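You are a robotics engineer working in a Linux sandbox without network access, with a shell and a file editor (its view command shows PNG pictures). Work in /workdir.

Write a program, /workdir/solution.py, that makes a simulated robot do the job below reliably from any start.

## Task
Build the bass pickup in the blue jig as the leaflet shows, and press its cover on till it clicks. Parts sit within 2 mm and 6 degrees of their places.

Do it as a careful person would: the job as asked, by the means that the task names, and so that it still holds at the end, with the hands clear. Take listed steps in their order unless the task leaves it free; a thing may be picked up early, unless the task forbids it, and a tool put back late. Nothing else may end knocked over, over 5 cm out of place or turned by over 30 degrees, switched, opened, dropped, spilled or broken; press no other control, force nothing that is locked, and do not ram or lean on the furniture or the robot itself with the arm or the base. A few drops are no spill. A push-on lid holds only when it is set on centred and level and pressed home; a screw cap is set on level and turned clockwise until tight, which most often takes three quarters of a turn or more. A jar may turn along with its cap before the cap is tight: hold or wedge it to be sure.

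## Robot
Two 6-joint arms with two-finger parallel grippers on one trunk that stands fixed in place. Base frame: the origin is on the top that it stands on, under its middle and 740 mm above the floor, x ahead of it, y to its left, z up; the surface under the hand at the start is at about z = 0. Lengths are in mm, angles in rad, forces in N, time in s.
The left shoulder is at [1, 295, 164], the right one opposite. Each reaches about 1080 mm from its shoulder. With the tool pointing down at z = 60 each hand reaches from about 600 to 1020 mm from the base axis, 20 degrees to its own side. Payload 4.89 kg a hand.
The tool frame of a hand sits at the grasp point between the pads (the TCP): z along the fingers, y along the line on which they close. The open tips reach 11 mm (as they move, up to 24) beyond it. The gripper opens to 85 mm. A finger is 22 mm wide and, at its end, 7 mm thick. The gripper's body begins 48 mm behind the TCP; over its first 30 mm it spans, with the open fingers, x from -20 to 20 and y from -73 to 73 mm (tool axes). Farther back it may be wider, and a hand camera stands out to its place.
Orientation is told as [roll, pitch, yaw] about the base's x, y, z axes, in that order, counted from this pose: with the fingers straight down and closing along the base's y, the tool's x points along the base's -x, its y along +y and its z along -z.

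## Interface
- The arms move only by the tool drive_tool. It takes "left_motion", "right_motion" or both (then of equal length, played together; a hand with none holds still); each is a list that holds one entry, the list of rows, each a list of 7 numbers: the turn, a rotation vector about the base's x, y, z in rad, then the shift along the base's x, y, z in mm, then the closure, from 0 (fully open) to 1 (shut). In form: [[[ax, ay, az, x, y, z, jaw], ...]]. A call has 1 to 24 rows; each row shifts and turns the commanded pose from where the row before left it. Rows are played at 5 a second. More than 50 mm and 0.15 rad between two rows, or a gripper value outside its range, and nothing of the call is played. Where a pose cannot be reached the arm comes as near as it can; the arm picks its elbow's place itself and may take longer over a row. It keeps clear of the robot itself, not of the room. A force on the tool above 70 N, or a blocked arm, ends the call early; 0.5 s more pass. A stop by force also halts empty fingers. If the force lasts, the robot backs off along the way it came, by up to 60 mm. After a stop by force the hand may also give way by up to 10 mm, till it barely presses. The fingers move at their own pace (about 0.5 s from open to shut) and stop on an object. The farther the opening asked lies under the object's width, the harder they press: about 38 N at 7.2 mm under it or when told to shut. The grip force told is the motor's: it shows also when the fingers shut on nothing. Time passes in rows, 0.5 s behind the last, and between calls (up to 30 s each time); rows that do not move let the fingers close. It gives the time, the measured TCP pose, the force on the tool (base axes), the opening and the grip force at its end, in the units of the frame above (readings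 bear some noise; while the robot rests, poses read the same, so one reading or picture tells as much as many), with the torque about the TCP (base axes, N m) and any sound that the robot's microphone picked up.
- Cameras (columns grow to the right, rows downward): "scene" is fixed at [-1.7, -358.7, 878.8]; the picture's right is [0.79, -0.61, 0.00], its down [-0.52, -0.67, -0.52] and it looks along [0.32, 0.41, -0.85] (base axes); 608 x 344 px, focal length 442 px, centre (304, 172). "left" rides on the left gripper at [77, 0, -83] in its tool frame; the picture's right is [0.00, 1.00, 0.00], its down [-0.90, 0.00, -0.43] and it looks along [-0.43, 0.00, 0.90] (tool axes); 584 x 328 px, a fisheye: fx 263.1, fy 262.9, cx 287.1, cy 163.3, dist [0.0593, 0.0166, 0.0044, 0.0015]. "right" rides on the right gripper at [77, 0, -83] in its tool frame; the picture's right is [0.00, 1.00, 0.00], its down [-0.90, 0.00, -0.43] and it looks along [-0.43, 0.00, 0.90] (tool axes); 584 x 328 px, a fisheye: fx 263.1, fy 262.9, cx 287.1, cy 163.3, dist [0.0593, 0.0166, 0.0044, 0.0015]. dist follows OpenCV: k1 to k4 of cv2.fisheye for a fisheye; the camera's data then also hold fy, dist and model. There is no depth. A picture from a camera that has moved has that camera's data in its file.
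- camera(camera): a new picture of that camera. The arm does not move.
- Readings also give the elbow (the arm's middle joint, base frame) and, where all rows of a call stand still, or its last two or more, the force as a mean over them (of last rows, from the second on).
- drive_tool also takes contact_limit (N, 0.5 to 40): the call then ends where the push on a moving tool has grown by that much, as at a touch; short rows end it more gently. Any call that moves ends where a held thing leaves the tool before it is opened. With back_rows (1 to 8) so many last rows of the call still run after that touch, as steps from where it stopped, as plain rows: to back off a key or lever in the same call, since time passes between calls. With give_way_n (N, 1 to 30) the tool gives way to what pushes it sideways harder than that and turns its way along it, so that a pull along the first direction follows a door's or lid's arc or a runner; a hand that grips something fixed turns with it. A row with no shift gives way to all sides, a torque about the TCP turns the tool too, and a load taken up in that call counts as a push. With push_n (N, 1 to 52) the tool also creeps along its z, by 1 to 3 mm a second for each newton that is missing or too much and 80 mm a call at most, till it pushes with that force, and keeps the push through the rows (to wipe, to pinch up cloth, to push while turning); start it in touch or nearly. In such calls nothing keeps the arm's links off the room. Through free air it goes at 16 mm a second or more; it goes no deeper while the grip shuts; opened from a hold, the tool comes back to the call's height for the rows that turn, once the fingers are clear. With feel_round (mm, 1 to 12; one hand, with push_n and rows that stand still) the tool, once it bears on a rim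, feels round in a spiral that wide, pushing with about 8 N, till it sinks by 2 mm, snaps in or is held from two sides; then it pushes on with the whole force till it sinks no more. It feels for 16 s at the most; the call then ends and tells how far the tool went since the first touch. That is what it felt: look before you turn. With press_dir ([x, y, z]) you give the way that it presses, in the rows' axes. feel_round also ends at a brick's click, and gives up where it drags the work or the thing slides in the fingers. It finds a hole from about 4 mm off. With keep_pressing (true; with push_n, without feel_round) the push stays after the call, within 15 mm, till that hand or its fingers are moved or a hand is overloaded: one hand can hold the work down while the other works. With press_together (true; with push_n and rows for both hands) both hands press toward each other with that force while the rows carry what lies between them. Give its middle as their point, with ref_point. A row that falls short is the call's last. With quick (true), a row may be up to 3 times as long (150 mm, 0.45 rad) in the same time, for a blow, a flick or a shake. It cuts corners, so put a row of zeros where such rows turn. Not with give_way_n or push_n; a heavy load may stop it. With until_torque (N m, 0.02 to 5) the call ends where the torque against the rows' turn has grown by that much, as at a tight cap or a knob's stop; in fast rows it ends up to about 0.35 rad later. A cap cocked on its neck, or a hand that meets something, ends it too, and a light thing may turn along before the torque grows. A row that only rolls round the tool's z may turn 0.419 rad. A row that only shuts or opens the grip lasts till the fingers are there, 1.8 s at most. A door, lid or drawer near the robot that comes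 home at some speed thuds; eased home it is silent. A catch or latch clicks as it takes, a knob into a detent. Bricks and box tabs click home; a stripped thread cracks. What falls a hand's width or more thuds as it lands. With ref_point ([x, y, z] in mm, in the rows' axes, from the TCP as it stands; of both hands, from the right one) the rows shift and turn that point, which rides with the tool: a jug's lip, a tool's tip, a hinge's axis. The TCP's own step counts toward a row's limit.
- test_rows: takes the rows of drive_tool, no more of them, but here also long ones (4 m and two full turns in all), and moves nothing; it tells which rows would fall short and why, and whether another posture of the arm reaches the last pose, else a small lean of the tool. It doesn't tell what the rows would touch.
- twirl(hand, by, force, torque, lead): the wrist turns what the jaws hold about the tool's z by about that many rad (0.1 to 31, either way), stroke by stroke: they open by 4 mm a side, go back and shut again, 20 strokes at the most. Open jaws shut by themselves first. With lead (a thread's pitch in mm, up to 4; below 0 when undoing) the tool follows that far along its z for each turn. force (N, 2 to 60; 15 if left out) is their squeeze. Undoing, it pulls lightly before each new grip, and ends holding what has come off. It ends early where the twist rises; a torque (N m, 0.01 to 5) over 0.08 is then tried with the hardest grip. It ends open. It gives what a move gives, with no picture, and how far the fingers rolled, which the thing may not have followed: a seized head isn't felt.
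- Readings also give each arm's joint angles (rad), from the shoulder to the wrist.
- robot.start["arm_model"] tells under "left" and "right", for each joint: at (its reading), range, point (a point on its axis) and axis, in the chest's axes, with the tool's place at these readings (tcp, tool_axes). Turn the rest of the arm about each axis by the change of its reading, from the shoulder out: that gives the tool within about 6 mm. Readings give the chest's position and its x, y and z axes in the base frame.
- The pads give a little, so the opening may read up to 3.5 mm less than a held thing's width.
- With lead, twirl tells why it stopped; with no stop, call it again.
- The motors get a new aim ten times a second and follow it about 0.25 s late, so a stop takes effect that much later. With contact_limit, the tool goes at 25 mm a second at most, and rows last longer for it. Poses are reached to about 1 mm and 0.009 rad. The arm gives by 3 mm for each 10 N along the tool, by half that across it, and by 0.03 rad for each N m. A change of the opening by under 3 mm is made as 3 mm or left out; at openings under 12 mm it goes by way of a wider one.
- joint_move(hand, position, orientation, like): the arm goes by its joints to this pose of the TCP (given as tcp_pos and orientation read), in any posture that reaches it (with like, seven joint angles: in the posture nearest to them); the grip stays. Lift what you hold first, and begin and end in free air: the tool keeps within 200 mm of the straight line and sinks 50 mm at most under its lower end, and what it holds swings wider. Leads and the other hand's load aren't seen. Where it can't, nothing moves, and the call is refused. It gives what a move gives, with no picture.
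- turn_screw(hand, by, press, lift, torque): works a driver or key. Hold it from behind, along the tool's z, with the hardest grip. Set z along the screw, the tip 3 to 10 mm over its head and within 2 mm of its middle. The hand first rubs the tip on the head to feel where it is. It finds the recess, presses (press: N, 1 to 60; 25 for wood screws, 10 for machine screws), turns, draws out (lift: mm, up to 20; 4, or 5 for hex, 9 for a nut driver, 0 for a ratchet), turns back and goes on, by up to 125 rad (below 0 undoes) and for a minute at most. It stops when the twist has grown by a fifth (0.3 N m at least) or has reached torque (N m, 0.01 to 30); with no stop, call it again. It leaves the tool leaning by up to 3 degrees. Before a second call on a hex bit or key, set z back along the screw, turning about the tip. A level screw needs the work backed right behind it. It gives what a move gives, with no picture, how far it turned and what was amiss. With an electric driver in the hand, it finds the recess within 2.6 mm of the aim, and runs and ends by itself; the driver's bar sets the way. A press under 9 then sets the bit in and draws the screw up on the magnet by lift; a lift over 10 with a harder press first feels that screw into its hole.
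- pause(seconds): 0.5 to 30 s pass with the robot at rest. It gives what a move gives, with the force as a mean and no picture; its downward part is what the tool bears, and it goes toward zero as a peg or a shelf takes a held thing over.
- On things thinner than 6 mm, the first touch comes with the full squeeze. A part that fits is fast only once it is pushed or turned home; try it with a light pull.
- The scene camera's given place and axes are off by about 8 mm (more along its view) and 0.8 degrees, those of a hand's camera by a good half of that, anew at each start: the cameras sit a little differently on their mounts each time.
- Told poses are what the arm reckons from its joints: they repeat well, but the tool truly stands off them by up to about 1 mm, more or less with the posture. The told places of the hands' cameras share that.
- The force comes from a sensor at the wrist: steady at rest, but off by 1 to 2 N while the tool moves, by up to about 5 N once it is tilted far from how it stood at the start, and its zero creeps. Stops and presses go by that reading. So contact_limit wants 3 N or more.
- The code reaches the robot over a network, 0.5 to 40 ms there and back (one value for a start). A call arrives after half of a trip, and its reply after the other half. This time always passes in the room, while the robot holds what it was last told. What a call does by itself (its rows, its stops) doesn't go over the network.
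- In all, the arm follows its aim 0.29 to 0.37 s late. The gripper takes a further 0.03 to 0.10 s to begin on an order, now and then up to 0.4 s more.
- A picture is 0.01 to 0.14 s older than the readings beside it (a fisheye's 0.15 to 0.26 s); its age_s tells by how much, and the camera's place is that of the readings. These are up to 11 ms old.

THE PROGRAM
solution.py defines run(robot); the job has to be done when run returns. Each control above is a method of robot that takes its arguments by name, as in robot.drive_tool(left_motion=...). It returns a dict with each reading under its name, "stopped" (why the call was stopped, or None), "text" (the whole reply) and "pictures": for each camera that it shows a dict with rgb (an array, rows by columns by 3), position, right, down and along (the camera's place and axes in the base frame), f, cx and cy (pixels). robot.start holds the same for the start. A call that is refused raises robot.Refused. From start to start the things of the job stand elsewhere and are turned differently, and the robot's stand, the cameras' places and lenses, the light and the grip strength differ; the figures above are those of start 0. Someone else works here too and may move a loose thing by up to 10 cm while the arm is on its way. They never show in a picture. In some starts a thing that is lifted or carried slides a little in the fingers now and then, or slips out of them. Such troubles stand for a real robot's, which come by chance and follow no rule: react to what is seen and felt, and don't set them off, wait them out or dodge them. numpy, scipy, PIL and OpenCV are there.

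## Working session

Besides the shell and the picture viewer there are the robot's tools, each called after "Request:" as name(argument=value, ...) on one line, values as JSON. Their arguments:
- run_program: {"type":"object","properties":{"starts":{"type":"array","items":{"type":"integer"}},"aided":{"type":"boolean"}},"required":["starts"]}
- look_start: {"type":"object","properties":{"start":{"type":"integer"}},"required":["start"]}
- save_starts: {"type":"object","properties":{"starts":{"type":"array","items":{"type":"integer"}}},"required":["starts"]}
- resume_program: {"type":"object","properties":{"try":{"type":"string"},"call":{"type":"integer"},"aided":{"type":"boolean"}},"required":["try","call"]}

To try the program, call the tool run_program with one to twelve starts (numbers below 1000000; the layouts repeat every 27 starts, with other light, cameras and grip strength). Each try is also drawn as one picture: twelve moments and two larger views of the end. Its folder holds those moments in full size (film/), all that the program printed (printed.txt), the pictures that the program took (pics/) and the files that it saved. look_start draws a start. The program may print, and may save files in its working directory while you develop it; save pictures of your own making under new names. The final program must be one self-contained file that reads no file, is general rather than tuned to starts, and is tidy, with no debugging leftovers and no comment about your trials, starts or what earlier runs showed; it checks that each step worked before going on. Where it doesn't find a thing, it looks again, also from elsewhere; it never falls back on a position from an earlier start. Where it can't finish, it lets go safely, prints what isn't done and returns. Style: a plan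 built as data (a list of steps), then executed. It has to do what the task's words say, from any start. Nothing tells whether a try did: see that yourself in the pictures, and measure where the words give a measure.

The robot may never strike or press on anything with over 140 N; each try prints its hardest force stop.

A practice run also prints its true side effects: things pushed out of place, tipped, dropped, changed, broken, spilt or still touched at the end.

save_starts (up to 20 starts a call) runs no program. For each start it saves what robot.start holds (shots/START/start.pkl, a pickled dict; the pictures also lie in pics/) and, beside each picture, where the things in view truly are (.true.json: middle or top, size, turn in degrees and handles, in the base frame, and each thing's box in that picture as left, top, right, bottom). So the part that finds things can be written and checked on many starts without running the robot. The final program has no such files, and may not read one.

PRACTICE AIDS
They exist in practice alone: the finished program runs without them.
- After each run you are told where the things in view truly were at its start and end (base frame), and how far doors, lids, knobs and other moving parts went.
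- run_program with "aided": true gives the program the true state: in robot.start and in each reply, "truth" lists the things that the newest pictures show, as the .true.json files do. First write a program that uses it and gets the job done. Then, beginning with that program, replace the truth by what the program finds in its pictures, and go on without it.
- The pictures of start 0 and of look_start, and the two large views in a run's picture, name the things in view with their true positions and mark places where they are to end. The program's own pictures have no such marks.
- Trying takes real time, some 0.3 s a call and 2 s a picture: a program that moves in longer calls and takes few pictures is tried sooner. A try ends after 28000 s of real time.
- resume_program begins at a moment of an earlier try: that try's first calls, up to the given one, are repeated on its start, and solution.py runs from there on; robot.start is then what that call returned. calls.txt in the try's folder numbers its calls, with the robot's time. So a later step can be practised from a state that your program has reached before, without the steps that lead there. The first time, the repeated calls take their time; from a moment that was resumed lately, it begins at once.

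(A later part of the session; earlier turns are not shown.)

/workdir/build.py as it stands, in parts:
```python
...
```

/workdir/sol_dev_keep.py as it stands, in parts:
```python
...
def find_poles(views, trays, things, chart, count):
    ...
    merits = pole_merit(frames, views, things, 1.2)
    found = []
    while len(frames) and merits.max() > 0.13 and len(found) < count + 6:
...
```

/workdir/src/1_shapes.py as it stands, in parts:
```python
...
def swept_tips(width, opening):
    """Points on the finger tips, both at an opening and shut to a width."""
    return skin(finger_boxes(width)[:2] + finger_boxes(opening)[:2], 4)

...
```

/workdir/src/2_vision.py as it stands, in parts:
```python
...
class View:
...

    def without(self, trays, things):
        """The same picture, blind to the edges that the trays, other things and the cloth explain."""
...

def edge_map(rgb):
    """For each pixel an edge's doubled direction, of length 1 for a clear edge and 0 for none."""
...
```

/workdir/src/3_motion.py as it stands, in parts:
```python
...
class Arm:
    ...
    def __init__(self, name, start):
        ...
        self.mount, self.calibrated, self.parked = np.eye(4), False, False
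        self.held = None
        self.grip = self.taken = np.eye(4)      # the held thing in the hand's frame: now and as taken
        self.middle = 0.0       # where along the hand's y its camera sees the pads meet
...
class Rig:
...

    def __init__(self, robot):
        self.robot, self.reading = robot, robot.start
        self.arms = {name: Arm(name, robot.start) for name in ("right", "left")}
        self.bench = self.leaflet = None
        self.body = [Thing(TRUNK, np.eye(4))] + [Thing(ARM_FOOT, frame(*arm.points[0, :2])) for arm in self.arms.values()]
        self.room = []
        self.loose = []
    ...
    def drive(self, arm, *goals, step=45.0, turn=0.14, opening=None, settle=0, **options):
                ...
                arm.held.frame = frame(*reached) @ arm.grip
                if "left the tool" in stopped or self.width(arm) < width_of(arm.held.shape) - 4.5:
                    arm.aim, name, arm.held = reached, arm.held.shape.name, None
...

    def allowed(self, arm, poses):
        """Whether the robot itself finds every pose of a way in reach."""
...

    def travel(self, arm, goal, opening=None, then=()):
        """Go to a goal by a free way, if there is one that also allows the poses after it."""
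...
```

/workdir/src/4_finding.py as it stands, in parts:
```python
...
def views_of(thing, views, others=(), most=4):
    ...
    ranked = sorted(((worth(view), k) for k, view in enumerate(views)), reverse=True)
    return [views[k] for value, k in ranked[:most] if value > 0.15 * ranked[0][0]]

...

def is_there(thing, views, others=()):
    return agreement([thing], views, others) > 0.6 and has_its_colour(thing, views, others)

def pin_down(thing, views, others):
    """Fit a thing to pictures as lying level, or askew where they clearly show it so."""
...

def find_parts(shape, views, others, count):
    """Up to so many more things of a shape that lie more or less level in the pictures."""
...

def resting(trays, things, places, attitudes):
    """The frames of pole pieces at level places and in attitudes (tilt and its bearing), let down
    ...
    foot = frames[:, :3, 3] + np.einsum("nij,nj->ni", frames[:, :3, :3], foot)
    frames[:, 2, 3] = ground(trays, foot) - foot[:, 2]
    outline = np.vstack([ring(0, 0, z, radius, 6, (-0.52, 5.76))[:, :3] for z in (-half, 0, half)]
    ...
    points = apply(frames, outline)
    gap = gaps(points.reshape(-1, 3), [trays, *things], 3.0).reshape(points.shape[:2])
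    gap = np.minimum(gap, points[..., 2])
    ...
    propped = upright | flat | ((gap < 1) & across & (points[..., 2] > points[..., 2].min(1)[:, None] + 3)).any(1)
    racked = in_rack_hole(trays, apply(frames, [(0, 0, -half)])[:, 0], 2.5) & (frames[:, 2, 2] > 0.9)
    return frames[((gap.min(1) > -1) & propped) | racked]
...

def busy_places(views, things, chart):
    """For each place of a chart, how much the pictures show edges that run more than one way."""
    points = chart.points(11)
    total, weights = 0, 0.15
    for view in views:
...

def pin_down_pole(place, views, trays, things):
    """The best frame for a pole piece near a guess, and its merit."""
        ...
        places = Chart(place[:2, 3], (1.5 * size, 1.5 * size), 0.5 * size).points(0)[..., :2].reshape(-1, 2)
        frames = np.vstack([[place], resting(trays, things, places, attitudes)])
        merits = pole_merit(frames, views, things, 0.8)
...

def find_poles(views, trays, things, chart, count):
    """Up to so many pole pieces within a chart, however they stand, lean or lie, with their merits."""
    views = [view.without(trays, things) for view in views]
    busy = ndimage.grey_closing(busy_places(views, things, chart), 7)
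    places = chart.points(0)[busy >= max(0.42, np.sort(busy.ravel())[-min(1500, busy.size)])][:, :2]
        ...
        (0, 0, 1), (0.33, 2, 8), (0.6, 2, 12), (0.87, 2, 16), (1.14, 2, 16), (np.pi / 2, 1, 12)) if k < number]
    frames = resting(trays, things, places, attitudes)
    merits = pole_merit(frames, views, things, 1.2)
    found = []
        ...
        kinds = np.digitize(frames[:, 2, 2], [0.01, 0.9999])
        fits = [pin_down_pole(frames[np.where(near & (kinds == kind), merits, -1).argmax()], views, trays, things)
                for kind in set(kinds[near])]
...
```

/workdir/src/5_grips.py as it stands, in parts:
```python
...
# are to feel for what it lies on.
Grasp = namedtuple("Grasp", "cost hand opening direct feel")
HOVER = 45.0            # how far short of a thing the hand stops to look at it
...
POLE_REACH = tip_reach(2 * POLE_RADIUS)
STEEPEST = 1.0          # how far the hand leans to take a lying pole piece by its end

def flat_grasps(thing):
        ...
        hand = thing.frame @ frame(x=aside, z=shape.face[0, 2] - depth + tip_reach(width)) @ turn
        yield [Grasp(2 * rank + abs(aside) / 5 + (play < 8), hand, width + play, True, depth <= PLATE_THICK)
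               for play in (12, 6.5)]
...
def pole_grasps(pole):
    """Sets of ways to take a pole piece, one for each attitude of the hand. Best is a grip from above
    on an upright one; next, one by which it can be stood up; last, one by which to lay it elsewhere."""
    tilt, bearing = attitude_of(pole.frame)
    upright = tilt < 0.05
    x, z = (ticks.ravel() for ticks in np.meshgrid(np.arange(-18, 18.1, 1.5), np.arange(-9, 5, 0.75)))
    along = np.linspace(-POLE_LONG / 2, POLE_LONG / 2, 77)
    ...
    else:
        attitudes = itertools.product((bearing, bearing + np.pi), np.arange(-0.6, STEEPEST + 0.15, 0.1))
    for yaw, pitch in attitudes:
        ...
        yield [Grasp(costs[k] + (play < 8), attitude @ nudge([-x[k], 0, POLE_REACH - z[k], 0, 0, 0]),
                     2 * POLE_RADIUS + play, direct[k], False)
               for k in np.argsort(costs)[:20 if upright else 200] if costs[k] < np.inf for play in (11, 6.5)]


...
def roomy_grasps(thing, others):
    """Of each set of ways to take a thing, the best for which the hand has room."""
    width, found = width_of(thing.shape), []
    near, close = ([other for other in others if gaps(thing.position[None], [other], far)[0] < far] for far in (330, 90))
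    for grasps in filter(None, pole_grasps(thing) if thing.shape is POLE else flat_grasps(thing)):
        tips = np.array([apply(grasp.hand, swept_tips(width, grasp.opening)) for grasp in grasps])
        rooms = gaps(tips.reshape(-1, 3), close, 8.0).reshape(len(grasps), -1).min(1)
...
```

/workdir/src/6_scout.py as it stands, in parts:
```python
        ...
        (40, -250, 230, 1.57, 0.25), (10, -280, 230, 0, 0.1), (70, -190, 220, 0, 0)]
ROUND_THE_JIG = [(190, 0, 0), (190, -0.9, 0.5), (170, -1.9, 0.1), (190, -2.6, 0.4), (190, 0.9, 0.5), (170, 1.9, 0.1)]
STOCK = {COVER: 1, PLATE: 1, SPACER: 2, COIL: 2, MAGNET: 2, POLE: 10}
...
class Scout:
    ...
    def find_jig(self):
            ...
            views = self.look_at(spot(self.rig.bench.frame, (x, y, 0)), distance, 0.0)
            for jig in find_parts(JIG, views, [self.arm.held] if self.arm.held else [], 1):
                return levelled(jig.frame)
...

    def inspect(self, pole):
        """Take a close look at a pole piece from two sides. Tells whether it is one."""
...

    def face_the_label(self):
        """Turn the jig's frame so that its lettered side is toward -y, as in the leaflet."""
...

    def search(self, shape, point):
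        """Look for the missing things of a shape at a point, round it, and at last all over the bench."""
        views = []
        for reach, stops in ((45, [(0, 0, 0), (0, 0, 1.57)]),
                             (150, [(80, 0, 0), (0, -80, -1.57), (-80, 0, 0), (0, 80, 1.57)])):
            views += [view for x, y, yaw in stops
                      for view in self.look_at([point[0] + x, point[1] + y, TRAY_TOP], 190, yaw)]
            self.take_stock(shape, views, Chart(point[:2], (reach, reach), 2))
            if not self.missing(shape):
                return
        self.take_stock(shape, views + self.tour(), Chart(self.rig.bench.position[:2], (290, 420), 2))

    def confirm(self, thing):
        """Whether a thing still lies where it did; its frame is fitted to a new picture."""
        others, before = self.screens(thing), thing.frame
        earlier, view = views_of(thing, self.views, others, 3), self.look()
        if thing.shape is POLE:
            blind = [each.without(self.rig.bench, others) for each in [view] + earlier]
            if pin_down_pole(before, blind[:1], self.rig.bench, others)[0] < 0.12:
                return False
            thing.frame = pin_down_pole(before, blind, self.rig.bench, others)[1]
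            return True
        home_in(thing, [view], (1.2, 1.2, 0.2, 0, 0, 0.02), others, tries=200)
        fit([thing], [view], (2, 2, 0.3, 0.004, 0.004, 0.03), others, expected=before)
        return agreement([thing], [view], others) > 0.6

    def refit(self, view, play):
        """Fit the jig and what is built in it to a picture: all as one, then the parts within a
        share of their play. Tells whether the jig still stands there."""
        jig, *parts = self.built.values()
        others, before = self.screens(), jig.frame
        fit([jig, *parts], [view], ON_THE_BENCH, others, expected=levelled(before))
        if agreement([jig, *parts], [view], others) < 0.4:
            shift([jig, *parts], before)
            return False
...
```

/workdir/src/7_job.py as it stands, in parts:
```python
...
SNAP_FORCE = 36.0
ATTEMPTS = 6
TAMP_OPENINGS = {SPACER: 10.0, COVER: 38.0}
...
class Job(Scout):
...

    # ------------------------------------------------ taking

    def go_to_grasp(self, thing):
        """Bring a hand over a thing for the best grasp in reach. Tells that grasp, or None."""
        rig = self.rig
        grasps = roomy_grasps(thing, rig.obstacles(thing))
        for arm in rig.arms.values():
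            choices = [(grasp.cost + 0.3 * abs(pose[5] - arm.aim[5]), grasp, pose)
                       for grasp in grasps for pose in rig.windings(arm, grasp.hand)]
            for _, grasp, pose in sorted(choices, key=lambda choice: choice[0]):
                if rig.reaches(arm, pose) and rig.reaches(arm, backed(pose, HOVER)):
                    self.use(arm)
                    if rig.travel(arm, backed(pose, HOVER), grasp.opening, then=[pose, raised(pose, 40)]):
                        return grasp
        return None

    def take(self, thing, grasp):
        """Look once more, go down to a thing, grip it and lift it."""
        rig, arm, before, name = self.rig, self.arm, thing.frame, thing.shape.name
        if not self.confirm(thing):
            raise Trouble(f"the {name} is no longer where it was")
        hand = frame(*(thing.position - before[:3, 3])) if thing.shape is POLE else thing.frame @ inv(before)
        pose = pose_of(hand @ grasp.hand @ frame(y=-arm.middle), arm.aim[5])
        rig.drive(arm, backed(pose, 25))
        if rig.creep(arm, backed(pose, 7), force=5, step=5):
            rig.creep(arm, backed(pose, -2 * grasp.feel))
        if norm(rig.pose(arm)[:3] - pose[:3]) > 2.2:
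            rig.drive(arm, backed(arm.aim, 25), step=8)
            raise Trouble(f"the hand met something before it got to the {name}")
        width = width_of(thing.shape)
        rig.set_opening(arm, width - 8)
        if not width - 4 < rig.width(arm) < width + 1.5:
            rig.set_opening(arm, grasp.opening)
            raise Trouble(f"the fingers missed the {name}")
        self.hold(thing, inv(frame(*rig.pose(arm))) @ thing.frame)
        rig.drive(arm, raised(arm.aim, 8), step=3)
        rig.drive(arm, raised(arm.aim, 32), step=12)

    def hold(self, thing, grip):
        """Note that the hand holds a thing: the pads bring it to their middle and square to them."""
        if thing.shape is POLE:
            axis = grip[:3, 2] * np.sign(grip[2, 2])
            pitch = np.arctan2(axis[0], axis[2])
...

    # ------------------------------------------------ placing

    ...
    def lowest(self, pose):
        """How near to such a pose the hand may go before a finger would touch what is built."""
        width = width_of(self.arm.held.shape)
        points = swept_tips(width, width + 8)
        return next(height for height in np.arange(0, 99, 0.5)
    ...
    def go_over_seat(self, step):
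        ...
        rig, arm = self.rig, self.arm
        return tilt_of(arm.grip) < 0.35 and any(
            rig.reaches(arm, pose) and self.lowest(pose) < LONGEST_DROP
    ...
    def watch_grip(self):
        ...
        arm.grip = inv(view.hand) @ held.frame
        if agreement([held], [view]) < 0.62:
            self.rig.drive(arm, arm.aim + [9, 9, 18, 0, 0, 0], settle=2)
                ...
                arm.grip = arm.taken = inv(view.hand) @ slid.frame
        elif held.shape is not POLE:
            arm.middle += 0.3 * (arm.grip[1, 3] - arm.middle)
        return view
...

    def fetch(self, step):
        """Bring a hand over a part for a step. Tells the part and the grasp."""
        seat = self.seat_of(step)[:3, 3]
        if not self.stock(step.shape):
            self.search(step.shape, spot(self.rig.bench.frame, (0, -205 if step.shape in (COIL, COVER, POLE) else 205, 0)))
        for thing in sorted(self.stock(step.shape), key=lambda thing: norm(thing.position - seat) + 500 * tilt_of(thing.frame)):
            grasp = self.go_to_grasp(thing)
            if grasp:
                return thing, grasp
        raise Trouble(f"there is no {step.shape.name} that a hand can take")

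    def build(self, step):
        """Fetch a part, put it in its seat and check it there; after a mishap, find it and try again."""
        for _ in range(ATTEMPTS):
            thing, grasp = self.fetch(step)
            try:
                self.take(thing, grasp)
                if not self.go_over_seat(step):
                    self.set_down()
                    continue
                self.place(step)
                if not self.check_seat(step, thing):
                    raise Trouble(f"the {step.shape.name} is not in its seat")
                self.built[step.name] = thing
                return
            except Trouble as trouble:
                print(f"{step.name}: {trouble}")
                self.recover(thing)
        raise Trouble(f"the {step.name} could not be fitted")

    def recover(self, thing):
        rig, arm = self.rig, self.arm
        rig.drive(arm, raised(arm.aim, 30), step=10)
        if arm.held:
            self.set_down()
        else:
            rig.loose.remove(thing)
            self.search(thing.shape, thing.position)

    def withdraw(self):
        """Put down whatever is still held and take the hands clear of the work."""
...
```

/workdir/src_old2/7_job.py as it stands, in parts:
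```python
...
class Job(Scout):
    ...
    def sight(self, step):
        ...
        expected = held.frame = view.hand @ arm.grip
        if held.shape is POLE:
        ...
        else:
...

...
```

```bash
cd /workdir && cat > t16.py <<'E'
from off import *
PP=pickle.load(open('poles.pkl','rb')); r=RUNS[0]
rig,V,K=load_parts(r); poles=[Thing(POLE,f) for m,f in PP[r][:10]]
rig.loose=[k for k in K if k.shape in(JIG,COVER)]+poles
for p in poles: print(spot(inv(rig.bench.frame),p.position),np.degrees(attitude_of(p.frame)))
p=poles[5]; G=roomy_grasps(p,rig.obstacles(p)); print(len(G),[(round(g.cost),pose_of(g.hand)) for g in G][:4], rig.bench.position)
p=Thing(POLE,rig.bench.frame@frame(-60,0,4.75,pitch=np.pi/2))
for g in roomy_grasps(p,rig.room):
    gr=inv(g.hand)@p.frame; x,_,z=gr[:3,3]+[0,0,POLE_REACH]; pt=pose_of(g.hand)[4]; sl=wrap(np.pi/2-pt,np.pi)
    if abs(pt)>.35 and abs(pose_of(g.hand)[5])<1: print(round(g.cost,1),pt.round(2),round(x,1),round(z,2),'foot',round(foot_room(x,z,sl),1),'low',apply(g.hand,swept_tips(9.5,20.5))[:,2].min().round(1),apply(g.hand,hand_skin(20.5))[:,2].min().round(1))
E
python t16.py
```

```text
[-129.17 -324.33    9.55] [0. 0.]
[ -96.68 -111.18    9.55] [0. 0.]
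[-130.82 -269.83   17.55] [0. 0.]
[ -42.68 -192.32   17.55] [0. 0.]
[  62.18 -303.49    4.8 ] [90.   92.01]
[-174.17 -230.18    4.8 ] [ 90.   108.72]
[-142.32 -244.51    9.  ] [59.13  0.  ]
[ -51.01 -112.33    9.55] [0. 0.]
[ -84.32 -335.      9.55] [0. 0.]
[ -48.   -303.35    9.55] [0. 0.]
0 [] [ 364.26 -165.33   -0.05]
35.3 -0.6 -4.5 0.75 foot -3.7 low 0.4 0.5
35.0 -0.5 -7.5 3.0 foot -8.2 low 0.4 0.5
33.0 -0.4 -1.5 -0.0 foot -0.0 low 1.0 1.1
33.0 0.4 1.5 -0.0 foot -0.0 low 1.0 1.1
35.0 0.5 7.5 3.0 foot -0.0 low 0.4 0.5
35.3 0.6 4.5 0.75 foot -0.0 low 0.4 0.5
```

```bash
cd /workdir && sed -i 's/abs(pose_of(g.hand)\[5\])<1/abs(pose_of(g.hand)[5])>1/' t16.py && python t16.py | tail -12; python - <<'E'
from off import *
from PIL import Image
im=Image.open('runs/014_start7/film.png'); print(im.size); print(sorted(glob.glob('runs/014_start7/film/*')))
E
```

```text
[ -51.01 -112.33    9.55] [0. 0.]
[ -84.32 -335.      9.55] [0. 0.]
[ -48.   -303.35    9.55] [0. 0.]
0 [] [ 364.26 -165.33   -0.05]
35.3 -0.6 -4.5 0.75 foot -3.7 low 0.4 0.5
35.0 -0.5 -7.5 3.0 foot -8.2 low 0.4 0.5
33.0 -0.4 -1.5 0.0 foot -0.0 low 1.0 1.1
33.0 0.4 1.5 0.0 foot -0.0 low 1.0 1.1
35.0 0.5 7.5 3.0 foot -0.0 low 0.4 0.5
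35.3 0.6 4.5 0.75 foot -0.0 low 0.4 0.5
17.5 1.0 4.5 -3.75 foot 4.3 low 1.3 1.3
16.4 1.1 6.0 -3.0 foot 4.5 low 1.6 1.6
(1280, 1000)
['runs/014_start7/film/00_0s.png', 'runs/014_start7/film/01_38s.png', 'runs/014_start7/film/02_62s.png', 'runs/014_start7/film/03_125s.png', 'runs/014_start7/film/04_179s.png', 'runs/014_start7/film/05_224s.png', 'runs/014_start7/film/06_310s.png', 'runs/014_start7/film/07_384s.png', 'runs/014_start7/film/08_528s.png', 'runs/014_start7/film/09_723s.png', 'runs/014_start7/film/10_809s.png', 'runs/014_start7/film/11_908s.png']
```

```bash
cd /workdir && python - <<'E'
from ed import *
sub('5_grips.py','"cost hand opening direct feel"','"cost hand width opening direct feel"')
sub('5_grips.py','hand, width + play, True,','hand, width, width + play, True,')
sub('5_grips.py','''                     2 * POLE_RADIUS + play, direct[k], False)
               for k in np.argsort(costs)[:20 if upright else 200] if costs[k] < np.inf for play in (11, 6.5)]
''','''                     2 * POLE_RADIUS, 2 * POLE_RADIUS + play, direct[k], False)
               for k in np.argsort(costs)[:20 if upright else 200] if costs[k] < np.inf for play in (11, 6.5)]
    for side, pitch in itertools.product(SIDES if tilt > 1.5 else (), (0, -0.25, 0.25, 0.5, 0.75)):
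        attitude = frame(*pole.position, pitch=pitch, yaw=bearing + side * np.pi / 2)
        yield [Grasp(34 + 4 * abs(pitch) + 0.3 * abs(aside) + high + (play < 8),
                     attitude @ frame(x=aside, z=POLE_REACH + high - 3), POLE_LONG, POLE_LONG + play, False, False)
               for aside in (0, -4, 4, -8, 8) for high in (0, 1, 2) for play in (11, 6.5)]
''')
sub('5_grips.py','''on an upright one; next, one by which it can be stood up; last, one by which to lay it elsewhere."""''','''on an upright one; next, one by which it can be stood up; last, one by which to lay it elsewhere:
    across it or by both its ends."""''')
sub('5_grips.py','width, found = width_of(thing.shape), []','found = []')
sub('5_grips.py','swept_tips(width, grasp.opening)','swept_tips(grasp.width, grasp.opening)')
sub('5_grips.py','np.arange(-18, 18.1, 1.5), np.arange(-9, 5, 0.75)','np.arange(-16, 16.1), np.arange(-8, 4, 0.5)')
sub('5_grips.py','[:20 if upright else 200]','[:30 if upright else 250]')
sub('5_grips.py','STEEPEST = 1.0 ','STEEPEST = 1.1 ')
sub('5_grips.py','np.arange(-0.6, STEEPEST + 0.15, 0.1)','np.arange(-0.6, STEEPEST + 0.05, 0.1)')
sub('1_shapes.py','''    return skin(finger_boxes(width)[:2] + finger_boxes(opening)[:2], 4)''','''    points = skin(finger_boxes(width)[:2] + finger_boxes(opening)[:2], 4)
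    return points[points[:, 2] < 0]''')
E
python t15.py; sed -i 's/abs(pose_of(g.hand)\[5\])>1/g.cost<25/' t16.py; python t16.py | tail -6
```

```text
7 r12p0.5 r3 r13p0.4 r1 t90:r16p1.1 t90:r43p0.8 t59:l29p0.4 r2 r3 r3 9.6
27 r3 r3 r1 r3 r1 r1 r1 r2 r1 t30:r12p-0.5 7.7
28 r1 r1 r1 r12p0.5 r3 r1 r1 t90:r27p0.0 r1 r1 6.1
31 r13p0.7 r12p0.5 r12p0.5 t90:r34p0.5 r1 r3 r3 r1 t90:r18p1.0 r1 9.3
39 r1 r3 r3 r1 r12p0.5 r1 r1 t42:r13p0.7 t90:r16p1.1 r1 8.2
41 r1 r1 r1 t15:r11p0.2 r1 r1 r1 t90:r27p0.0 r1 t25:r11p-0.3 10.1
44 r1 r1 r3 r3 r1 r1 r1 t90:r27p0.0 r1 r1 8.3
46 r3 r1 r1 r1 t17:r11p0.3 t90:r16p1.1 r3 r1 r1 r1 8.3
47 r1 r3 r3 r12p0.5 r3 r1 r1 r3 r1 r1 5.5
50 r1 r3 r3 r1 r3 r1 t61:r13p1.0 r1 r1 r1 7.3
52 r1 r1 r1 r1 r1 r1 t90:r28p0.0 r1 r1 r1 6.9
16.2 1.1 [ 5.  0. -3.] 20.5
27.4 0.0 [0.  0.  1.5] 20.5
28.3 0.1 [ 0.  -0.   1.5] 20.5
28.3 0.1 [0.  0.  1.5] 20.5
30.2 0.2 [1. 0. 2.] 20.5
[ -51.01 -112.33    9.55] [0. 0.]
[ -84.32 -335.      9.55] [0. 0.]
[ -48.   -303.35    9.55] [0. 0.]
7 [(36, array([ 190.07, -395.5 ,   26.15,    0.  ,    0.  ,    0.33])), (40, array([ 195.55, -393.64,   27.42,    0.  ,    0.25,    0.33])), (42, array([ 193.59, -394.31,   28.24,    0.  ,    0.5 ,    0.33])), (43, array([ 198.99, -392.48,   26.59,   -0.  ,    0.75,    0.33]))] [ 364.26 -165.33   -0.05]
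17.6 1.0 4.0 -4.0 foot 4.8 low 1.0 1.0
16.2 1.1 5.0 -3.0 foot 4.9 low 0.7 0.8
```

```bash
cd /workdir && python t5.py > /tmp/t5_before.txt; cat /tmp/t5_before.txt | cut -c1-230; cp poles.pkl poles_keep.pkl
```

```text
7  0.48?t0 0.44[0.7,-0] 0.42[0.6,-0] 0.41[0.8,-0] 0.38[0.9,-0]t90/90 0.35?t90 0.35[0.2,-0]t59/56 0.34[1.0,-0] 0.30[1.3,-0] 0.29[0.3,-0] 0.23?t73 0.21?t90 0.16?t14 0.16?t56 7.2
27  0.50[0.4,-0] 0.45?t0 0.44?t0 0.43[0.8,-0] 0.37[0.8,-0] 0.36[0.7,-0] 0.36[0.9,-0] 0.36[1.2,-0] 0.32[0.6,-0] 0.31[0.4,1]t30/31 6.0
28  0.50?t0 0.48[0.8,-0] 0.45[0.6,-0] 0.43[0.8,-0] 0.38?t0 0.37[1.0,-0] 0.37[1.1,-0] 0.32[0.3,-0] 0.32[1.4,-0]t90/90 0.21[0.1,-0] 0.16?t0 0.15?t90 0.15?t90 6.9
31  0.51[0.1,-0] 0.49?t0 0.49[0.2,-0] 0.40?t90 0.32[0.1,-0] 0.31[0.3,-0] 0.30[0.3,-0] 0.29[0.9,-0] 0.29[0.4,-0]t90/90 0.23[1.3,-0] 0.17?t19 0.17?t0 6.4
39  0.48?t0 0.44[0.9,-0] 0.43[0.6,-0] 0.39?t0 0.37[0.4,-0] 0.31[0.9,-0] 0.30[0.6,-0] 0.29[1.0,1]t42/47 0.28[2.4,-0]t90/90 0.22[0.4,-0] 6.1
41  0.52[0.3,-0] 0.50[0.1,-0] 0.48[0.3,-0] 0.43[0.4,0]t15/16 0.43[1.2,-0] 0.39?t0 0.38[0.3,-0] 0.36[1.8,-0]t90/90 0.24[0.6,-0] 0.20?t25 5.5
44  0.50[0.3,-0] 0.50?t0 0.45[0.4,-0] 0.42[0.6,-0] 0.41[0.2,-0] 0.39[0.3,-0] 0.38[0.7,-0] 0.34[0.1,-0]t90/90 0.33?t0 0.31[0.6,-0] 0.17?t0 6.2
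46  0.50[0.6,-0] 0.45[0.5,-0] 0.44[1.4,-0] 0.38[0.8,-0] 0.36[1.0,0]t17/20 0.35?t90 0.34?t0 0.34[0.6,-0] 0.29[0.4,-0] 0.25[1.3,-0] 6.0
47  0.54?t0 0.48[0.6,-0] 0.47[1.1,-0] 0.44[0.5,-0] 0.41[0.6,-0] 0.40?t0 0.33[0.1,-0] 0.31[0.8,-0] 0.28[0.6,-0] 0.25[1.3,-0] 0.18?t14 6.3
50  0.48[0.4,-0] 0.45?t0 0.45[0.8,-0] 0.44[0.3,-0] 0.42[0.4,-0] 0.30[0.4,-0]t61/54 0.30[1.0,-0] 0.30?t0 0.25[0.7,-0] 0.19[0.2,-0] 0.18?t19 0.18?t90 6.8
52  0.48[1.0,-0] 0.46[0.9,-0] 0.42?t0 0.42?t0 0.40[1.1,-0] 0.36[0.8,-0] 0.34[2.4,-0]t90/90 0.33[0.6,-0] 0.31[0.9,-0] 0.31[1.2,-0] 0.17?t0 7.5
```

```bash
cd /workdir && python - <<'E'
from ed import *
# --- vision: mask the edges of several things
swap('2_vision.py','    def without(self, trays, things):','def edge_map(rgb)','''    def without(self, grounds, things):
        """The same picture, blind to the cloth, to things and to the known edges of what they lie on."""
        blind = cv2.morphologyEx(self.redness().astype(np.uint8), cv2.MORPH_OPEN, np.ones((5, 5)))
        for thing in [*things, *self.fingers]:
            for solid in thing.shape.boxes if thing not in grounds else ():
                pixels = self.project(apply(thing.frame, skin([solid], 15)))
                cv2.fillConvexPoly(blind, cv2.convexHull(pixels.round().astype(np.int32)), 1)
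        known = np.zeros(blind.shape + (2,), np.float32)
        for ground in grounds:
            _, pixels, normals = trace(self, ground.frame, visible_edges(ground, self, grounds[1:])[0])
            for pixel, normal in zip(pixels, normals):
                ends = [tuple(int(16 * v) for v in pixel + 4 * side * normal[::-1] * [-1, 1]) for side in SIDES]
                cv2.line(known, *ends, (normal[0] ** 2 - normal[1] ** 2, 2 * normal[0] * normal[1]), 3, shift=4)
        edges = self.edge_map(0) * (1 - cv2.dilate(blind, np.ones((4, 4))))[..., None]
        result = copy.copy(self)
        result.edge_maps = {0: edges * ((unit(edges) * known).sum(2, keepdims=True) < 0.7)}
        return result


''')
# --- finding
swap('4_finding.py','def find_parts(','def resting(','''def find_parts(shape, views, others, count, feet):
    """Up to so many more things of a shape that lie more or less level in the pictures, at one of
    several heights; the first of these is the likeliest."""
    guesses = [(merit, Thing(shape, place), view) for view in views
               for merit, place in match_outline(shape, view, Chart(view.middle()[:2], (190, 190), 1.5), feet[0])]
    found, tried = [], []
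    for _, thing, view in sorted(guesses, key=lambda guess: -guess[0]):
        known = [*others, *found]
        if len(found) == count or len(tried) > count + 8:
            break
        taken = tried + [other.position for other in known if other.shape is shape or feet[0] < JIG.high[2] / 2]
        if any(norm(thing.position[:2] - place[:2]) < 8 for place in taken) or not has_its_colour(thing, [view], known):
            continue
        tried.append(thing.position)
        near = views_of(thing, views, known)
        way = (view.eye - thing.position) / (view.eye[2] - thing.position[2] - shape.face[0, 2])
        frames = np.array([frame(*way * (foot - feet[0])) @ thing.frame for foot in feet])
        thing.frame = frames[support(thing, frames, near, known, 2.0).argmax()]
        pin_down(thing, near, known)
        if tilt_of(thing.frame) < 0.45 and agreement([thing], near, known) > 0.6 and has_its_colour(thing, near, known):
            found.append(thing)
    return found


def in_rack_hole(trays, points, radius):
    return (norm(apply(inv(trays.frame), points)[:, None, :2] - RACK_HOLES, axis=2) < radius).any(1)


def ground(grounds, points):
    """The height of what lies under points: the bench or one of the grounds. The first of these is
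    the trays, whose rack has holes."""
    height = np.zeros(len(points))
    for thing in grounds:
        local, boxes = apply(inv(thing.frame), points)[:, None, :2], thing.shape.boxes
        over = ((local > boxes[:, 0, :2]) & (local < boxes[:, 1, :2])).all(2)
        height = np.maximum(height, (over * (boxes[:, 1, 2] + thing.position[2])).max(1))
    return np.where(in_rack_hole(grounds[0], points, POLE_RADIUS + 1) & (height < RACK_TOP + 1), TRAY_TOP, height)


''')
swap('4_finding.py','def is_there(','def pin_down(','')
sub('4_finding.py','def resting(trays, things, places','def resting(grounds, things, places')
sub('4_finding.py','ground(trays, foot)','ground(grounds, foot)')
sub('4_finding.py','[trays, *things], 3.0)','[grounds[0], *things], 3.0)')
sub('4_finding.py','racked = in_rack_hole(trays, apply','racked = in_rack_hole(grounds[0], apply')
sub('4_finding.py','''def busy_places(views, things, chart):
    """For each place of a chart, how much the pictures show edges that run more than one way."""
    points = chart.points(11)
''','''def busy_places(views, grounds, things, chart):
    """For each place of a chart, how much the pictures show edges that run more than one way."""
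    points = chart.points(0)
    points[..., 2] = np.maximum(ground(grounds, points.reshape(-1, 3)).reshape(points.shape[:2]) + 4, 11)
''')
sub('4_finding.py','def pin_down_pole(place, views, trays, things)','def pin_down_pole(place, views, grounds, things)')
sub('4_finding.py','resting(trays, things, places, attitudes)])','resting(grounds, things, places, attitudes)])')
sub('4_finding.py','''def find_poles(views, trays, things, chart, count):''','''def find_poles(views, grounds, things, chart, count):''')
sub('4_finding.py','view.without(trays, things) for','view.without(grounds, things) for')
sub('4_finding.py','busy_places(views, things, chart), 7)','busy_places(views, grounds, things, chart), 7)')
sub('4_finding.py','frames = resting(trays, things, places, attitudes)\n','frames = resting(grounds, things, places, attitudes)\n')
sub('4_finding.py','.argmax()], views, trays, things)','.argmax()], views, grounds, things)')
# --- scout
sub('6_scout.py','[self.arm.held] if self.arm.held else [], 1):','[self.arm.held] if self.arm.held else [], 1, [0.0]):')
swap('6_scout.py','    def inspect(self, pole):','    def face_the_label','''    def grounds(self, point):
        """What a pole piece at a point may lie on."""
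        on_jig = gaps(np.array([point]), [self.built["jig"]], 60.0)[0] < 35
        return [self.rig.bench] + [thing for thing in self.built.values() if on_jig and thing.shape is not POLE]

    def inspect(self, pole, views=()):
        """Take a close look at a pole piece from two sides. Tells whether it is one."""
        others = self.screens(pole)
        pole.views = views_of(pole, views, others, 2) + [
            view for yaw in (0, 1.57) for view in self.look_at(pole.position, 150, yaw_of(self.rig.bench.frame) + yaw, 0.0)]
        found = find_poles(pole.views, self.grounds(pole.position), others, Chart(pole.position[:2], (12, 12), 1.5), 1)
        if not found or found[0][0] < 0.17:
            return False
        pole.frame = found[0][1].frame
        return True

    def take_stock(self, shape, views, chart, on_jig=False):
        """Add the things of a shape that the pictures show and that are not known yet."""
        if shape is POLE:
            grounds = self.grounds(self.built["jig"].position) if on_jig else [self.rig.bench]
            for merit, pole in find_poles(views, grounds, self.screens(), chart, self.missing(POLE)):
                sure = merit > 0.3 and tilt_of(pole.frame) < 0.05 and not on_jig
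                if self.missing(POLE) > 0 and (sure or self.inspect(pole, views)):
                    self.rig.loose.append(pole)
            return
        low = [TRAY_TOP, 0.0, BLOCK_TOP] if shape in (COIL, COVER) else [BLOCK_TOP, TRAY_TOP, 0.0]
        for feet in ([foot + np.array([0, -4, 4]) for foot in (34, 45, 23)] if on_jig else [low, [3, 0, 6, 20]]):
            if self.missing(shape):
                self.rig.loose += find_parts(shape, views, self.screens(), self.missing(shape), feet)

''')
swap('6_scout.py','    def search(self, shape, point):','    def refit(','''    def search(self, shape, point):
        """Look for the missing things of a shape at a point, round it, and at last all over the bench."""
        views, (x0, y0, _) = [], point
        on_jig = len(self.grounds([x0, y0, 0])) > 1
        for reach, stops in ((50, [(0, 0, 0), (0, 0, 1.57), (0, 0, -1.57)]),
                             (170, [(90, 0, 0), (0, -90, -1.57), (-90, 0, 0), (0, 90, 1.57)])):
            views += [view for x, y, yaw in stops for view in self.look_at([x0 + x, y0 + y, 8 + 22 * on_jig], 190, yaw)]
            for high in {on_jig, False}:
                if self.missing(shape):
                    self.take_stock(shape, views, Chart((x0, y0), (reach, reach), 2), high)
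            if not self.missing(shape):
                return
        for side in sorted(SIDES, key=lambda side: -side * (y0 - self.rig.bench.position[1])):
            views = [view for x, y, yaw in SWEEP
                     for view in self.look_at(spot(self.rig.bench.frame, (x, y * side, 0)), 230, yaw * side)]
            self.take_stock(shape, views, Chart(spot(self.rig.bench.frame, (-50, 240 * side, 0))[:2], (290, 300), 2))
            if not self.missing(shape):
                return

    def confirm(self, thing):
        """Whether a thing still lies where it did; its frame is fitted to a new picture."""
        others, before, view = self.screens(thing), thing.frame, self.look()
        if thing.shape is POLE:
            grounds = self.grounds(thing.position)
            blind = [each.without(grounds, others) for each in (view, *thing.views)]
            if pin_down_pole(before, blind[:1], grounds, others)[0] < 0.12:
                return False
            thing.frame = pin_down_pole(before, blind, grounds, others)[1]
            return True
        home_in(thing, [view], (1.2, 1.2, 0.2, 0, 0, 0.02), others, tries=200)
        fit([thing], [view], (2, 2, 0.3, 0.004, 0.004, 0.03), others, expected=before)
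        return agreement([thing], [view], others) > 0.6

''')
sub('6_scout.py','ROUND_THE_JIG =','''SWEEP = [(-190, 40, 0), (-80, 60, 1.57), (50, 60, 0), (50, 180, 1.57), (-70, 190, 0), (-190, 170, 1.57),
         (-190, 310, 0), (-70, 310, 1.57), (60, 310, 0), (60, 430, 1.57), (-70, 430, 0), (-190, 430, 1.57)]
ROUND_THE_JIG =''')
sub('4_finding.py','''    return [views[k] for value, k in ranked[:most] if value > 0.15 * ranked[0][0]]''','''    return [views[k] for value, k in ranked[:most] if value > 0.15 * ranked[0][0]]''')
# --- motion
sub('3_motion.py','''        self.held = None
''','''        self.held, self.span = None, 0.0        # what it holds, and how wide that is
''')
sub('3_motion.py','self.width(arm) < width_of(arm.held.shape) - 4.5','self.width(arm) < arm.span - 4.5')
swap('3_motion.py','    def allowed(self','    def travel(self','''    def short_rows(self, arm, poses):
        """The rows of a way that the robot itself finds out of reach, counted back from the last."""
        rows = rows_through([arm.aim] + list(poses), arm.opening)
        try:
            text = self.robot.test_rows(**{arm.name + "_motion": [rows]})["text"]
        except self.robot.Refused:
            return [len(rows)]
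        listed = re.search(r"short: row ([\\d, ]+)", text)
        return [len(rows) - int(row) for row in re.findall(r"\\d+", listed[1])] if listed else [len(rows)] * ("short" in text)

    def route(self, arm, goal, opening, then=()):
        """A free way to a goal: up, across (if need be by the middle of the bench) and down."""
        points, things = arm.skin(max(opening, self.width(arm))), self.obstacles()
        if not all(self.reaches(arm, pose) for pose in (goal, *then)):
            return None
        middle = (arm.aim + goal) / 2
        hub = np.r_[self.bench.position[0] + 10, middle[1], 0, 0, 0, middle[5]]
        for height, vias in itertools.product((0, 95, 130, 170, WORK_HIGH), ([], [hub])):
            ends = [np.r_[pose[:2], max(pose[2], height), pose[3:]] for pose in (arm.aim, goal)]
            level = ends[:1] + [raised(via, (ends[0][2] + ends[1][2]) / 2) for via in vias] + ends[1:]
            across = [pose for a, b in zip(level, level[1:]) for pose in between(a, b, 25, 0.2)]
            lowest = min(apply(frame(*pose), points)[:, 2].min() for pose in ends + across)
            if lowest < UNSEEN_TOP or self.clearance(points, across, things) < 10:
                continue
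            if self.clearance(arm.skin(opening), between(ends[1], goal, 15, 1), things) < 1:
                return None
            if not all(self.reaches(arm, pose) for pose in across[::2]):
                continue
            way = [pose for pose, before in zip(level + [goal], [arm.aim] + level) if norm(pose - before) > 1e-6] or [goal]
            poses = [arm.aim] + way + list(then)
            short = self.short_rows(arm, [pose for a, b in zip(poses, poses[1:]) for pose in between(a, b, 200, 0.7)])
            if not short:
                return way
            if min(short) <= len(then):
                return None
        return None

''')
# --- job
swap('7_job.py','    def go_to_grasp(self, thing):','    # ------------------------------------------------ placing','''    def go_to_grasp(self, thing):
        """Bring a hand over a thing for the best grasp in reach. Tells that grasp, or None."""
        rig = self.rig
        grasps = roomy_grasps(thing, rig.obstacles(thing))
        for arm in rig.arms.values():
            choices = [(grasp.cost + 0.3 * abs(pose[5] - arm.aim[5]) + 15 * self.failures(grasp), grasp, pose)
                       for grasp in grasps for pose in rig.windings(arm, grasp.hand)]
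            for _, grasp, pose in sorted(choices, key=lambda choice: choice[0]):
                if rig.reaches(arm, pose) and rig.reaches(arm, backed(pose, HOVER)):
                    self.use(arm)
                    if rig.travel(arm, backed(pose, HOVER), grasp.opening, then=[pose, raised(pose, 40)]):
                        return grasp
        return None

    def failures(self, grasp):
        """How often a grasp much like this one has failed."""
        changes = [step_between(grasp.hand, hand @ turn) for hand in self.failed for turn in HALF_TURNS]
        return sum(norm(change[:3]) < 5 and norm(change[3:]) < 0.15 for change in changes)

    def take(self, thing, grasp):
        """Look once more, go down to a thing, grip it and lift it."""
        rig, arm, before, name = self.rig, self.arm, thing.frame, thing.shape.name
        self.failed.append(grasp.hand)
        if not self.confirm(thing):
            raise Trouble(f"the {name} is no longer where it was")
        change = frame(*(thing.position - before[:3, 3])) if thing.shape is POLE else thing.frame @ inv(before)
        pose = pose_of(change @ grasp.hand @ frame(y=-arm.middle), arm.aim[5])
        rig.drive(arm, backed(pose, 25))
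        if rig.creep(arm, backed(pose, 7), force=5, step=5):
            rig.creep(arm, backed(pose, -2 * grasp.feel))
        if norm(rig.pose(arm)[:3] - pose[:3]) > 2.2:
            rig.drive(arm, backed(arm.aim, 25), step=8)
            raise Trouble(f"the hand met something before it got to the {name}")
        rig.set_opening(arm, grasp.width - 8)
        if not grasp.width - 4 < rig.width(arm) < grasp.width + 1.5:
            rig.set_opening(arm, grasp.opening)
            raise Trouble(f"the fingers missed the {name}")
        self.hold(thing, grasp.width)
        self.failed.pop()
        rig.drive(arm, raised(arm.aim, 8), step=3)
        rig.drive(arm, raised(arm.aim, 32), step=12)

    def hold(self, thing, width):
        """Note that the hand holds a thing: the pads bring it to their middle and square to them."""
        arm = self.arm
        grip = inv(frame(*self.rig.pose(arm))) @ thing.frame
        pitch = np.arctan2(grip[0, 2], grip[2, 2]) if thing.shape is POLE else np.arctan2(-grip[2, 0], grip[0, 0])
        turn = {"roll": np.pi / 2} if width == POLE_LONG else {"pitch": wrap(pitch, np.pi)}
        arm.held, arm.span, thing.views = thing, width, []
        arm.grip = arm.taken = frame(grip[0, 3], arm.middle, grip[2, 3], **turn)

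    def release(self):
        rig, arm = self.rig, self.arm
        pressing = max(rig.force(arm)[2] - 1, 0)
        if pressing > 2:
            rig.drive(arm, raised(arm.aim, pressing / 3.3), step=1.5)
        arm.held = None
        rig.drive(arm, arm.aim, opening=arm.span + 8, settle=1)
        rig.drive(arm, backed(arm.aim, 12), step=4)
        rig.drive(arm, raised(arm.aim, 18))

    def way_to_rest(self):
        """How to put the held thing on the bench, a pole piece upright if the grip allows. Tells the
        frames of the thing and of the hand, and of the hand as it will take the thing again."""
        arm = self.arm
        if arm.held.shape is not POLE:
            return np.eye(4), inv(arm.grip), inv(arm.grip)
        (x, _, z), axis = arm.grip[:3, 3], arm.grip[:3, 2]
        if arm.span != POLE_LONG and foot_room(x, z + POLE_REACH, np.arctan2(axis[0], axis[2])) > 1.5:
            standing = frame(z=POLE_LONG / 2)
            return standing, standing @ inv(arm.grip), frame(z=POLE_LONG - 5 + POLE_REACH)
        lying = frame(z=POLE_RADIUS, yaw=np.pi / 2 * (arm.span == POLE_LONG))
        low = -z + POLE_LONG / 2 * abs(axis[2]) + POLE_RADIUS * norm(axis[:2])
        return (lying @ frame(pitch=np.pi / 2), frame(x=-x, z=max(low, POLE_REACH)),
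                lying @ frame(pitch=STEEPEST) @ frame(x=-5, z=POLE_REACH + 3))

    def set_down(self):
        """Put what the hand holds on a free place of the bench, where it is easy to take again."""
        rig, arm, thing = self.rig, self.arm, self.arm.held
        rest, hand, again = self.way_to_rest()
        others = [other for other in rig.obstacles() if other.shape is not BENCH_TOP]
        outline, points = apply(rest, skin(thing.shape.boxes, 10)), hand_skin(arm.span + 12)
        spots = apply(rig.bench.frame, [(x, y, 0) for x in range(-200, 120, 25) for y in range(-210, 211, 30)])
        places = [frame(x, y, yaw=yaw_of(rig.bench.frame) + turn * np.pi / 4)
                  for x, y, _ in spots[gaps(spots, others, 40.0) > 24] for turn in range(8)]
        choices = [(norm(pose[:2] - arm.aim[:2]) + norm(place[:3, 3] - rig.bench.position) + 30 * abs(pose[5] - arm.aim[5]),
                    pose, place) for place in places for pose in rig.windings(arm, place @ hand)]
        for _, pose, place in sorted(choices, key=lambda choice: choice[0]):
            next_grip = pose_of(place @ again, pose[5])
            poses = [pose, raised(pose, 48), backed(next_grip, HOVER), next_grip]
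            if (gaps(apply(place, outline), others).min() > 18 and rig.clearance(points, poses, others) > 6
                    and rig.travel(arm, raised(pose, 48), then=poses)):
                rig.creep(arm, raised(pose, 6), step=6)
                rig.creep(arm, raised(pose, -4), force=3, step=0.7)
                thing.frame = frame(*(rig.pose(arm) - pose)[:2]) @ place @ rest
                return self.release()
        rig.creep(arm, raised(arm.aim, -arm.aim[2]), force=3, step=3)
        self.release()

''')
sub('7_job.py','''        width = width_of(self.arm.held.shape)
        points = swept_tips(width, width + 8)''','''        points = swept_tips(self.arm.span, self.arm.span + 8)''')
sub('7_job.py','return tilt_of(arm.grip) < 0.35 and any(','return any(')
sub('7_job.py','''    # ------------------------------------------------ taking
''','''    def __init__(self, robot):
        super().__init__(robot)
        self.failed = []        # the hand's frames in grasps that came to nothing

    # ------------------------------------------------ taking
''')
sub('7_job.py','''        if agreement([held], [view]) < 0.62:''','''        if held.shape is POLE:
            return view
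        if agreement([held], [view]) < 0.62:''')
sub('7_job.py','''        elif held.shape is not POLE:
            arm.middle''','''        else:
            arm.middle''')
swap('7_job.py','    def fetch(self, step):','    def withdraw','''    def fetch(self, step):
        """Bring a hand over a part for a step: first one that lies on the jig, else the handiest.
        Tells the part and the grasp."""
        def trouble(thing):
            on_jig = gaps(thing.position[None], [self.built["jig"]])[0] < 30 and thing.position[2] > 20
            return norm(thing.position - self.seat_of(step)[:3, 3]) + 500 * tilt_of(thing.frame) - 2000 * on_jig

        for search in (False, True):
            if search and self.missing(step.shape):
                self.search(step.shape, spot(self.rig.bench.frame, (0, 205 if step.shape in LEFT_TRAY else -205, 0)))
            for thing in sorted(self.stock(step.shape), key=trouble):
                grasp = self.go_to_grasp(thing)
                if grasp:
                    return thing, grasp
        raise Trouble(f"there is no {step.shape.name} that a hand can take")

    def attempt(self, step, thing, grasp):
        """Take a part and seat it, or put it down for a better grip. Tells whether it is seated."""
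        self.take(thing, grasp)
        if not (grasp.direct and self.go_over_seat(step)):
            self.set_down()
            if thing.shape is POLE and tilt_of(thing.frame) > 0.05 and not self.inspect(thing):
                raise Trouble("the pole piece has rolled away")
            return False
        self.place(step)
        if not self.check_seat(step, thing):
            raise Trouble(f"the {step.shape.name} is not in its seat")
        return True

    def recover(self, step, thing):
        """After a mishap, put a part down or find where it is. Tells whether that is in its seat."""
        rig, arm, point = self.rig, self.arm, thing.position
        rig.drive(arm, raised(arm.aim, 25), step=10)
        if arm.held:
            self.set_down()
            return False
        if norm(point[:2] - self.seat_of(step)[:2, 3]) < 25 and self.has_fallen_in(step, thing):
            return True
        rig.loose.remove(thing)
        self.search(thing.shape, point)
        return False

    def build(self, step):
        """Fetch a part, put it in its seat and check it there; after a mishap, try again."""
        for _ in range(ATTEMPTS):
            thing, grasp = self.fetch(step)
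            try:
                seated = self.attempt(step, thing, grasp)
            except Trouble as trouble:
                print(f"{step.name}: {trouble}")
                seated = self.recover(step, thing)
            if seated:
                self.built[step.name] = thing
                return
        raise Trouble(f"the {step.name} could not be fitted")

''')
sub('7_job.py','ATTEMPTS = 6','ATTEMPTS = 9\nLEFT_TRAY = (PLATE, SPACER, MAGNET)')
E
sed -i 's/find_poles(S,rig.bench,K,ch,10)/find_poles(S,[rig.bench],K,ch,10)/' t5.py; python t5.py | cut -c1-230 > /tmp/t5_after.txt; diff <(cut -c1-200 /tmp/t5_before.txt | sed 's/ [0-9.]*$//') <(cut -c1-200 /tmp/t5_after.txt| sed 's/ [0-9.]*$//') | head -12
```

```text
1,11c1,11
< 7  0.48?t0 0.44[0.7,-0] 0.42[0.6,-0] 0.41[0.8,-0] 0.38[0.9,-0]t90/90 0.35?t90 0.35[0.2,-0]t59/56 0.34[1.0,-0] 0.30[1.3,-0] 0.29[0.3,-0] 0.23?t73 0.21?t90 0.16?t14 0.16?t56
< 27  0.50[0.4,-0] 0.45?t0 0.44?t0 0.43[0.8,-0] 0.37[0.8,-0] 0.36[0.7,-0] 0.36[0.9,-0] 0.36[1.2,-0] 0.32[0.6,-0] 0.31[0.4,1]t30/31
< 28  0.50?t0 0.48[0.8,-0] 0.45[0.6,-0] 0.43[0.8,-0] 0.38?t0 0.37[1.0,-0] 0.37[1.1,-0] 0.32[0.3,-0] 0.32[1.4,-0]t90/90 0.21[0.1,-0] 0.16?t0 0.15?t90 0.15?t90
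< 31  0.51[0.1,-0] 0.49?t0 0.49[0.2,-0] 0.40?t90 0.32[0.1,-0] 0.31[0.3,-0] 0.30[0.3,-0] 0.29[0.9,-0] 0.29[0.4,-0]t90/90 0.23[1.3,-0] 0.17?t19 0.17?t0
< 39  0.48?t0 0.44[0.9,-0] 0.43[0.6,-0] 0.39?t0 0.37[0.4,-0] 0.31[0.9,-0] 0.30[0.6,-0] 0.29[1.0,1]t42/47 0.28[2.4,-0]t90/90 0.22[0.4,-0]
< 41  0.52[0.3,-0] 0.50[0.1,-0] 0.48[0.3,-0] 0.43[0.4,0]t15/16 0.43[1.2,-0] 0.39?t0 0.38[0.3,-0] 0.36[1.8,-0]t90/90 0.24[0.6,-0] 0.20?t25
< 44  0.50[0.3,-0] 0.50?t0 0.45[0.4,-0] 0.42[0.6,-0] 0.41[0.2,-0] 0.39[0.3,-0] 0.38[0.7,-0] 0.34[0.1,-0]t90/90 0.33?t0 0.31[0.6,-0] 0.17?t0
< 46  0.50[0.6,-0] 0.45[0.5,-0] 0.44[1.4,-0] 0.38[0.8,-0] 0.36[1.0,0]t17/20 0.35?t90 0.34?t0 0.34[0.6,-0] 0.29[0.4,-0] 0.25[1.3,-0]
< 47  0.54?t0 0.48[0.6,-0] 0.47[1.1,-0] 0.44[0.5,-0] 0.41[0.6,-0] 0.40?t0 0.33[0.1,-0] 0.31[0.8,-0] 0.28[0.6,-0] 0.25[1.3,-0] 0.18?t14
< 50  0.48[0.4,-0] 0.45?t0 0.45[0.8,-0] 0.44[0.3,-0] 0.42[0.4,-0] 0.30[0.4,-0]t61/54 0.30[1.0,-0] 0.30?t0 0.25[0.7,-0] 0.19[0.2,-0] 0.18?t19 0.18?t90
< 52  0.48[1.0,-0] 0.46[0.9,-0] 0.42?t0 0.42?t0 0.40[1.1,-0] 0.36[0.8,-0] 0.34[2.4,-0]t90/90 0.33[0.6,-0] 0.31[0.9,-0] 0.31[1.2,-0] 0.17?t0
```

```bash
cd /workdir && cat /tmp/t5_after.txt
```

```text
7  0.48?t0 0.44[0.7,-0] 0.42[0.6,-1] 0.41[0.7,-1] 0.38[0.9,-0]t90/90 0.35?t90 0.35[0.2,-0]t59/56 0.34[1.0,-0] 0.30[1.3,-0] 0.29[0.3,-0] 0.23?t73 0.21?t90 0.16?t14 0.16?t56 8.1
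27  0.50[0.4,-0] 0.45?t0 0.44?t0 0.43[0.8,-0] 0.37[0.8,-1] 0.36[0.7,-0] 0.36[0.9,-0] 0.36[1.2,-0] 0.32[0.6,-0] 0.31[0.4,1]t30/31 6.7
28  0.50?t0 0.48[0.8,-0] 0.45[0.6,-0] 0.43[0.8,-0] 0.38?t0 0.37[1.0,-1] 0.37[1.1,-1] 0.32[0.3,-1] 0.32[1.4,-0]t90/90 0.21[0.1,-0] 0.16?t0 0.15?t90 0.15?t90 7.7
31  0.51[0.1,-0] 0.49?t0 0.49[0.2,-0] 0.40?t90 0.32[0.1,-0] 0.31[0.3,-0] 0.30[0.3,-1] 0.29[0.9,-0] 0.29[0.4,-0]t90/90 0.23[1.3,-0] 0.17?t19 0.17?t0 7.9
39  0.48?t0 0.44[0.9,-0] 0.43[0.6,-0] 0.39?t0 0.37[0.4,-0] 0.31[0.9,-0] 0.30[0.6,-0] 0.29[1.0,1]t42/47 0.28[2.4,-0]t90/90 0.22[0.4,-1] 7.5
41  0.52[0.4,-1] 0.50[0.1,-0] 0.48[0.3,-0] 0.43[0.4,0]t15/16 0.43[1.2,-0] 0.39?t0 0.38[0.3,-0] 0.36[1.8,-0]t90/90 0.24[0.6,-0] 0.20?t25 6.7
44  0.50[0.3,-0] 0.50?t0 0.45[0.4,-0] 0.42[0.6,-0] 0.41[0.2,-1] 0.39[0.3,-0] 0.38[0.7,-0] 0.34[0.1,-0]t90/90 0.33?t0 0.31[0.6,-0] 0.17?t0 7.0
46  0.50[0.6,-0] 0.45[0.5,-1] 0.44[1.4,-0] 0.38[0.8,-0] 0.36[1.0,0]t17/20 0.35?t90 0.34?t0 0.34[0.6,-1] 0.29[0.4,-0] 0.25[1.3,-0] 6.8
47  0.54?t0 0.48[0.6,-0] 0.47[1.1,-0] 0.44[0.5,-0] 0.41[0.6,-0] 0.40?t0 0.33[0.1,-1] 0.31[0.8,-0] 0.28[0.6,-0] 0.25[1.3,-0] 0.18?t14 6.7
50  0.48[0.4,-0] 0.45?t0 0.45[0.8,-0] 0.44[0.3,-1] 0.42[0.4,-0] 0.30[0.4,-0]t61/54 0.30[1.0,-0] 0.30?t0 0.25[0.7,-0] 0.19[0.2,-0] 0.18?t19 0.18?t90 6.8
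52  0.48[1.0,-0] 0.46[0.9,-0] 0.42?t0 0.42?t0 0.40[1.1,-1] 0.36[0.8,-0] 0.34[2.4,-0]t90/90 0.33[0.6,-1] 0.31[0.9,-1] 0.31[1.2,-0] 0.17?t0 7.1
```

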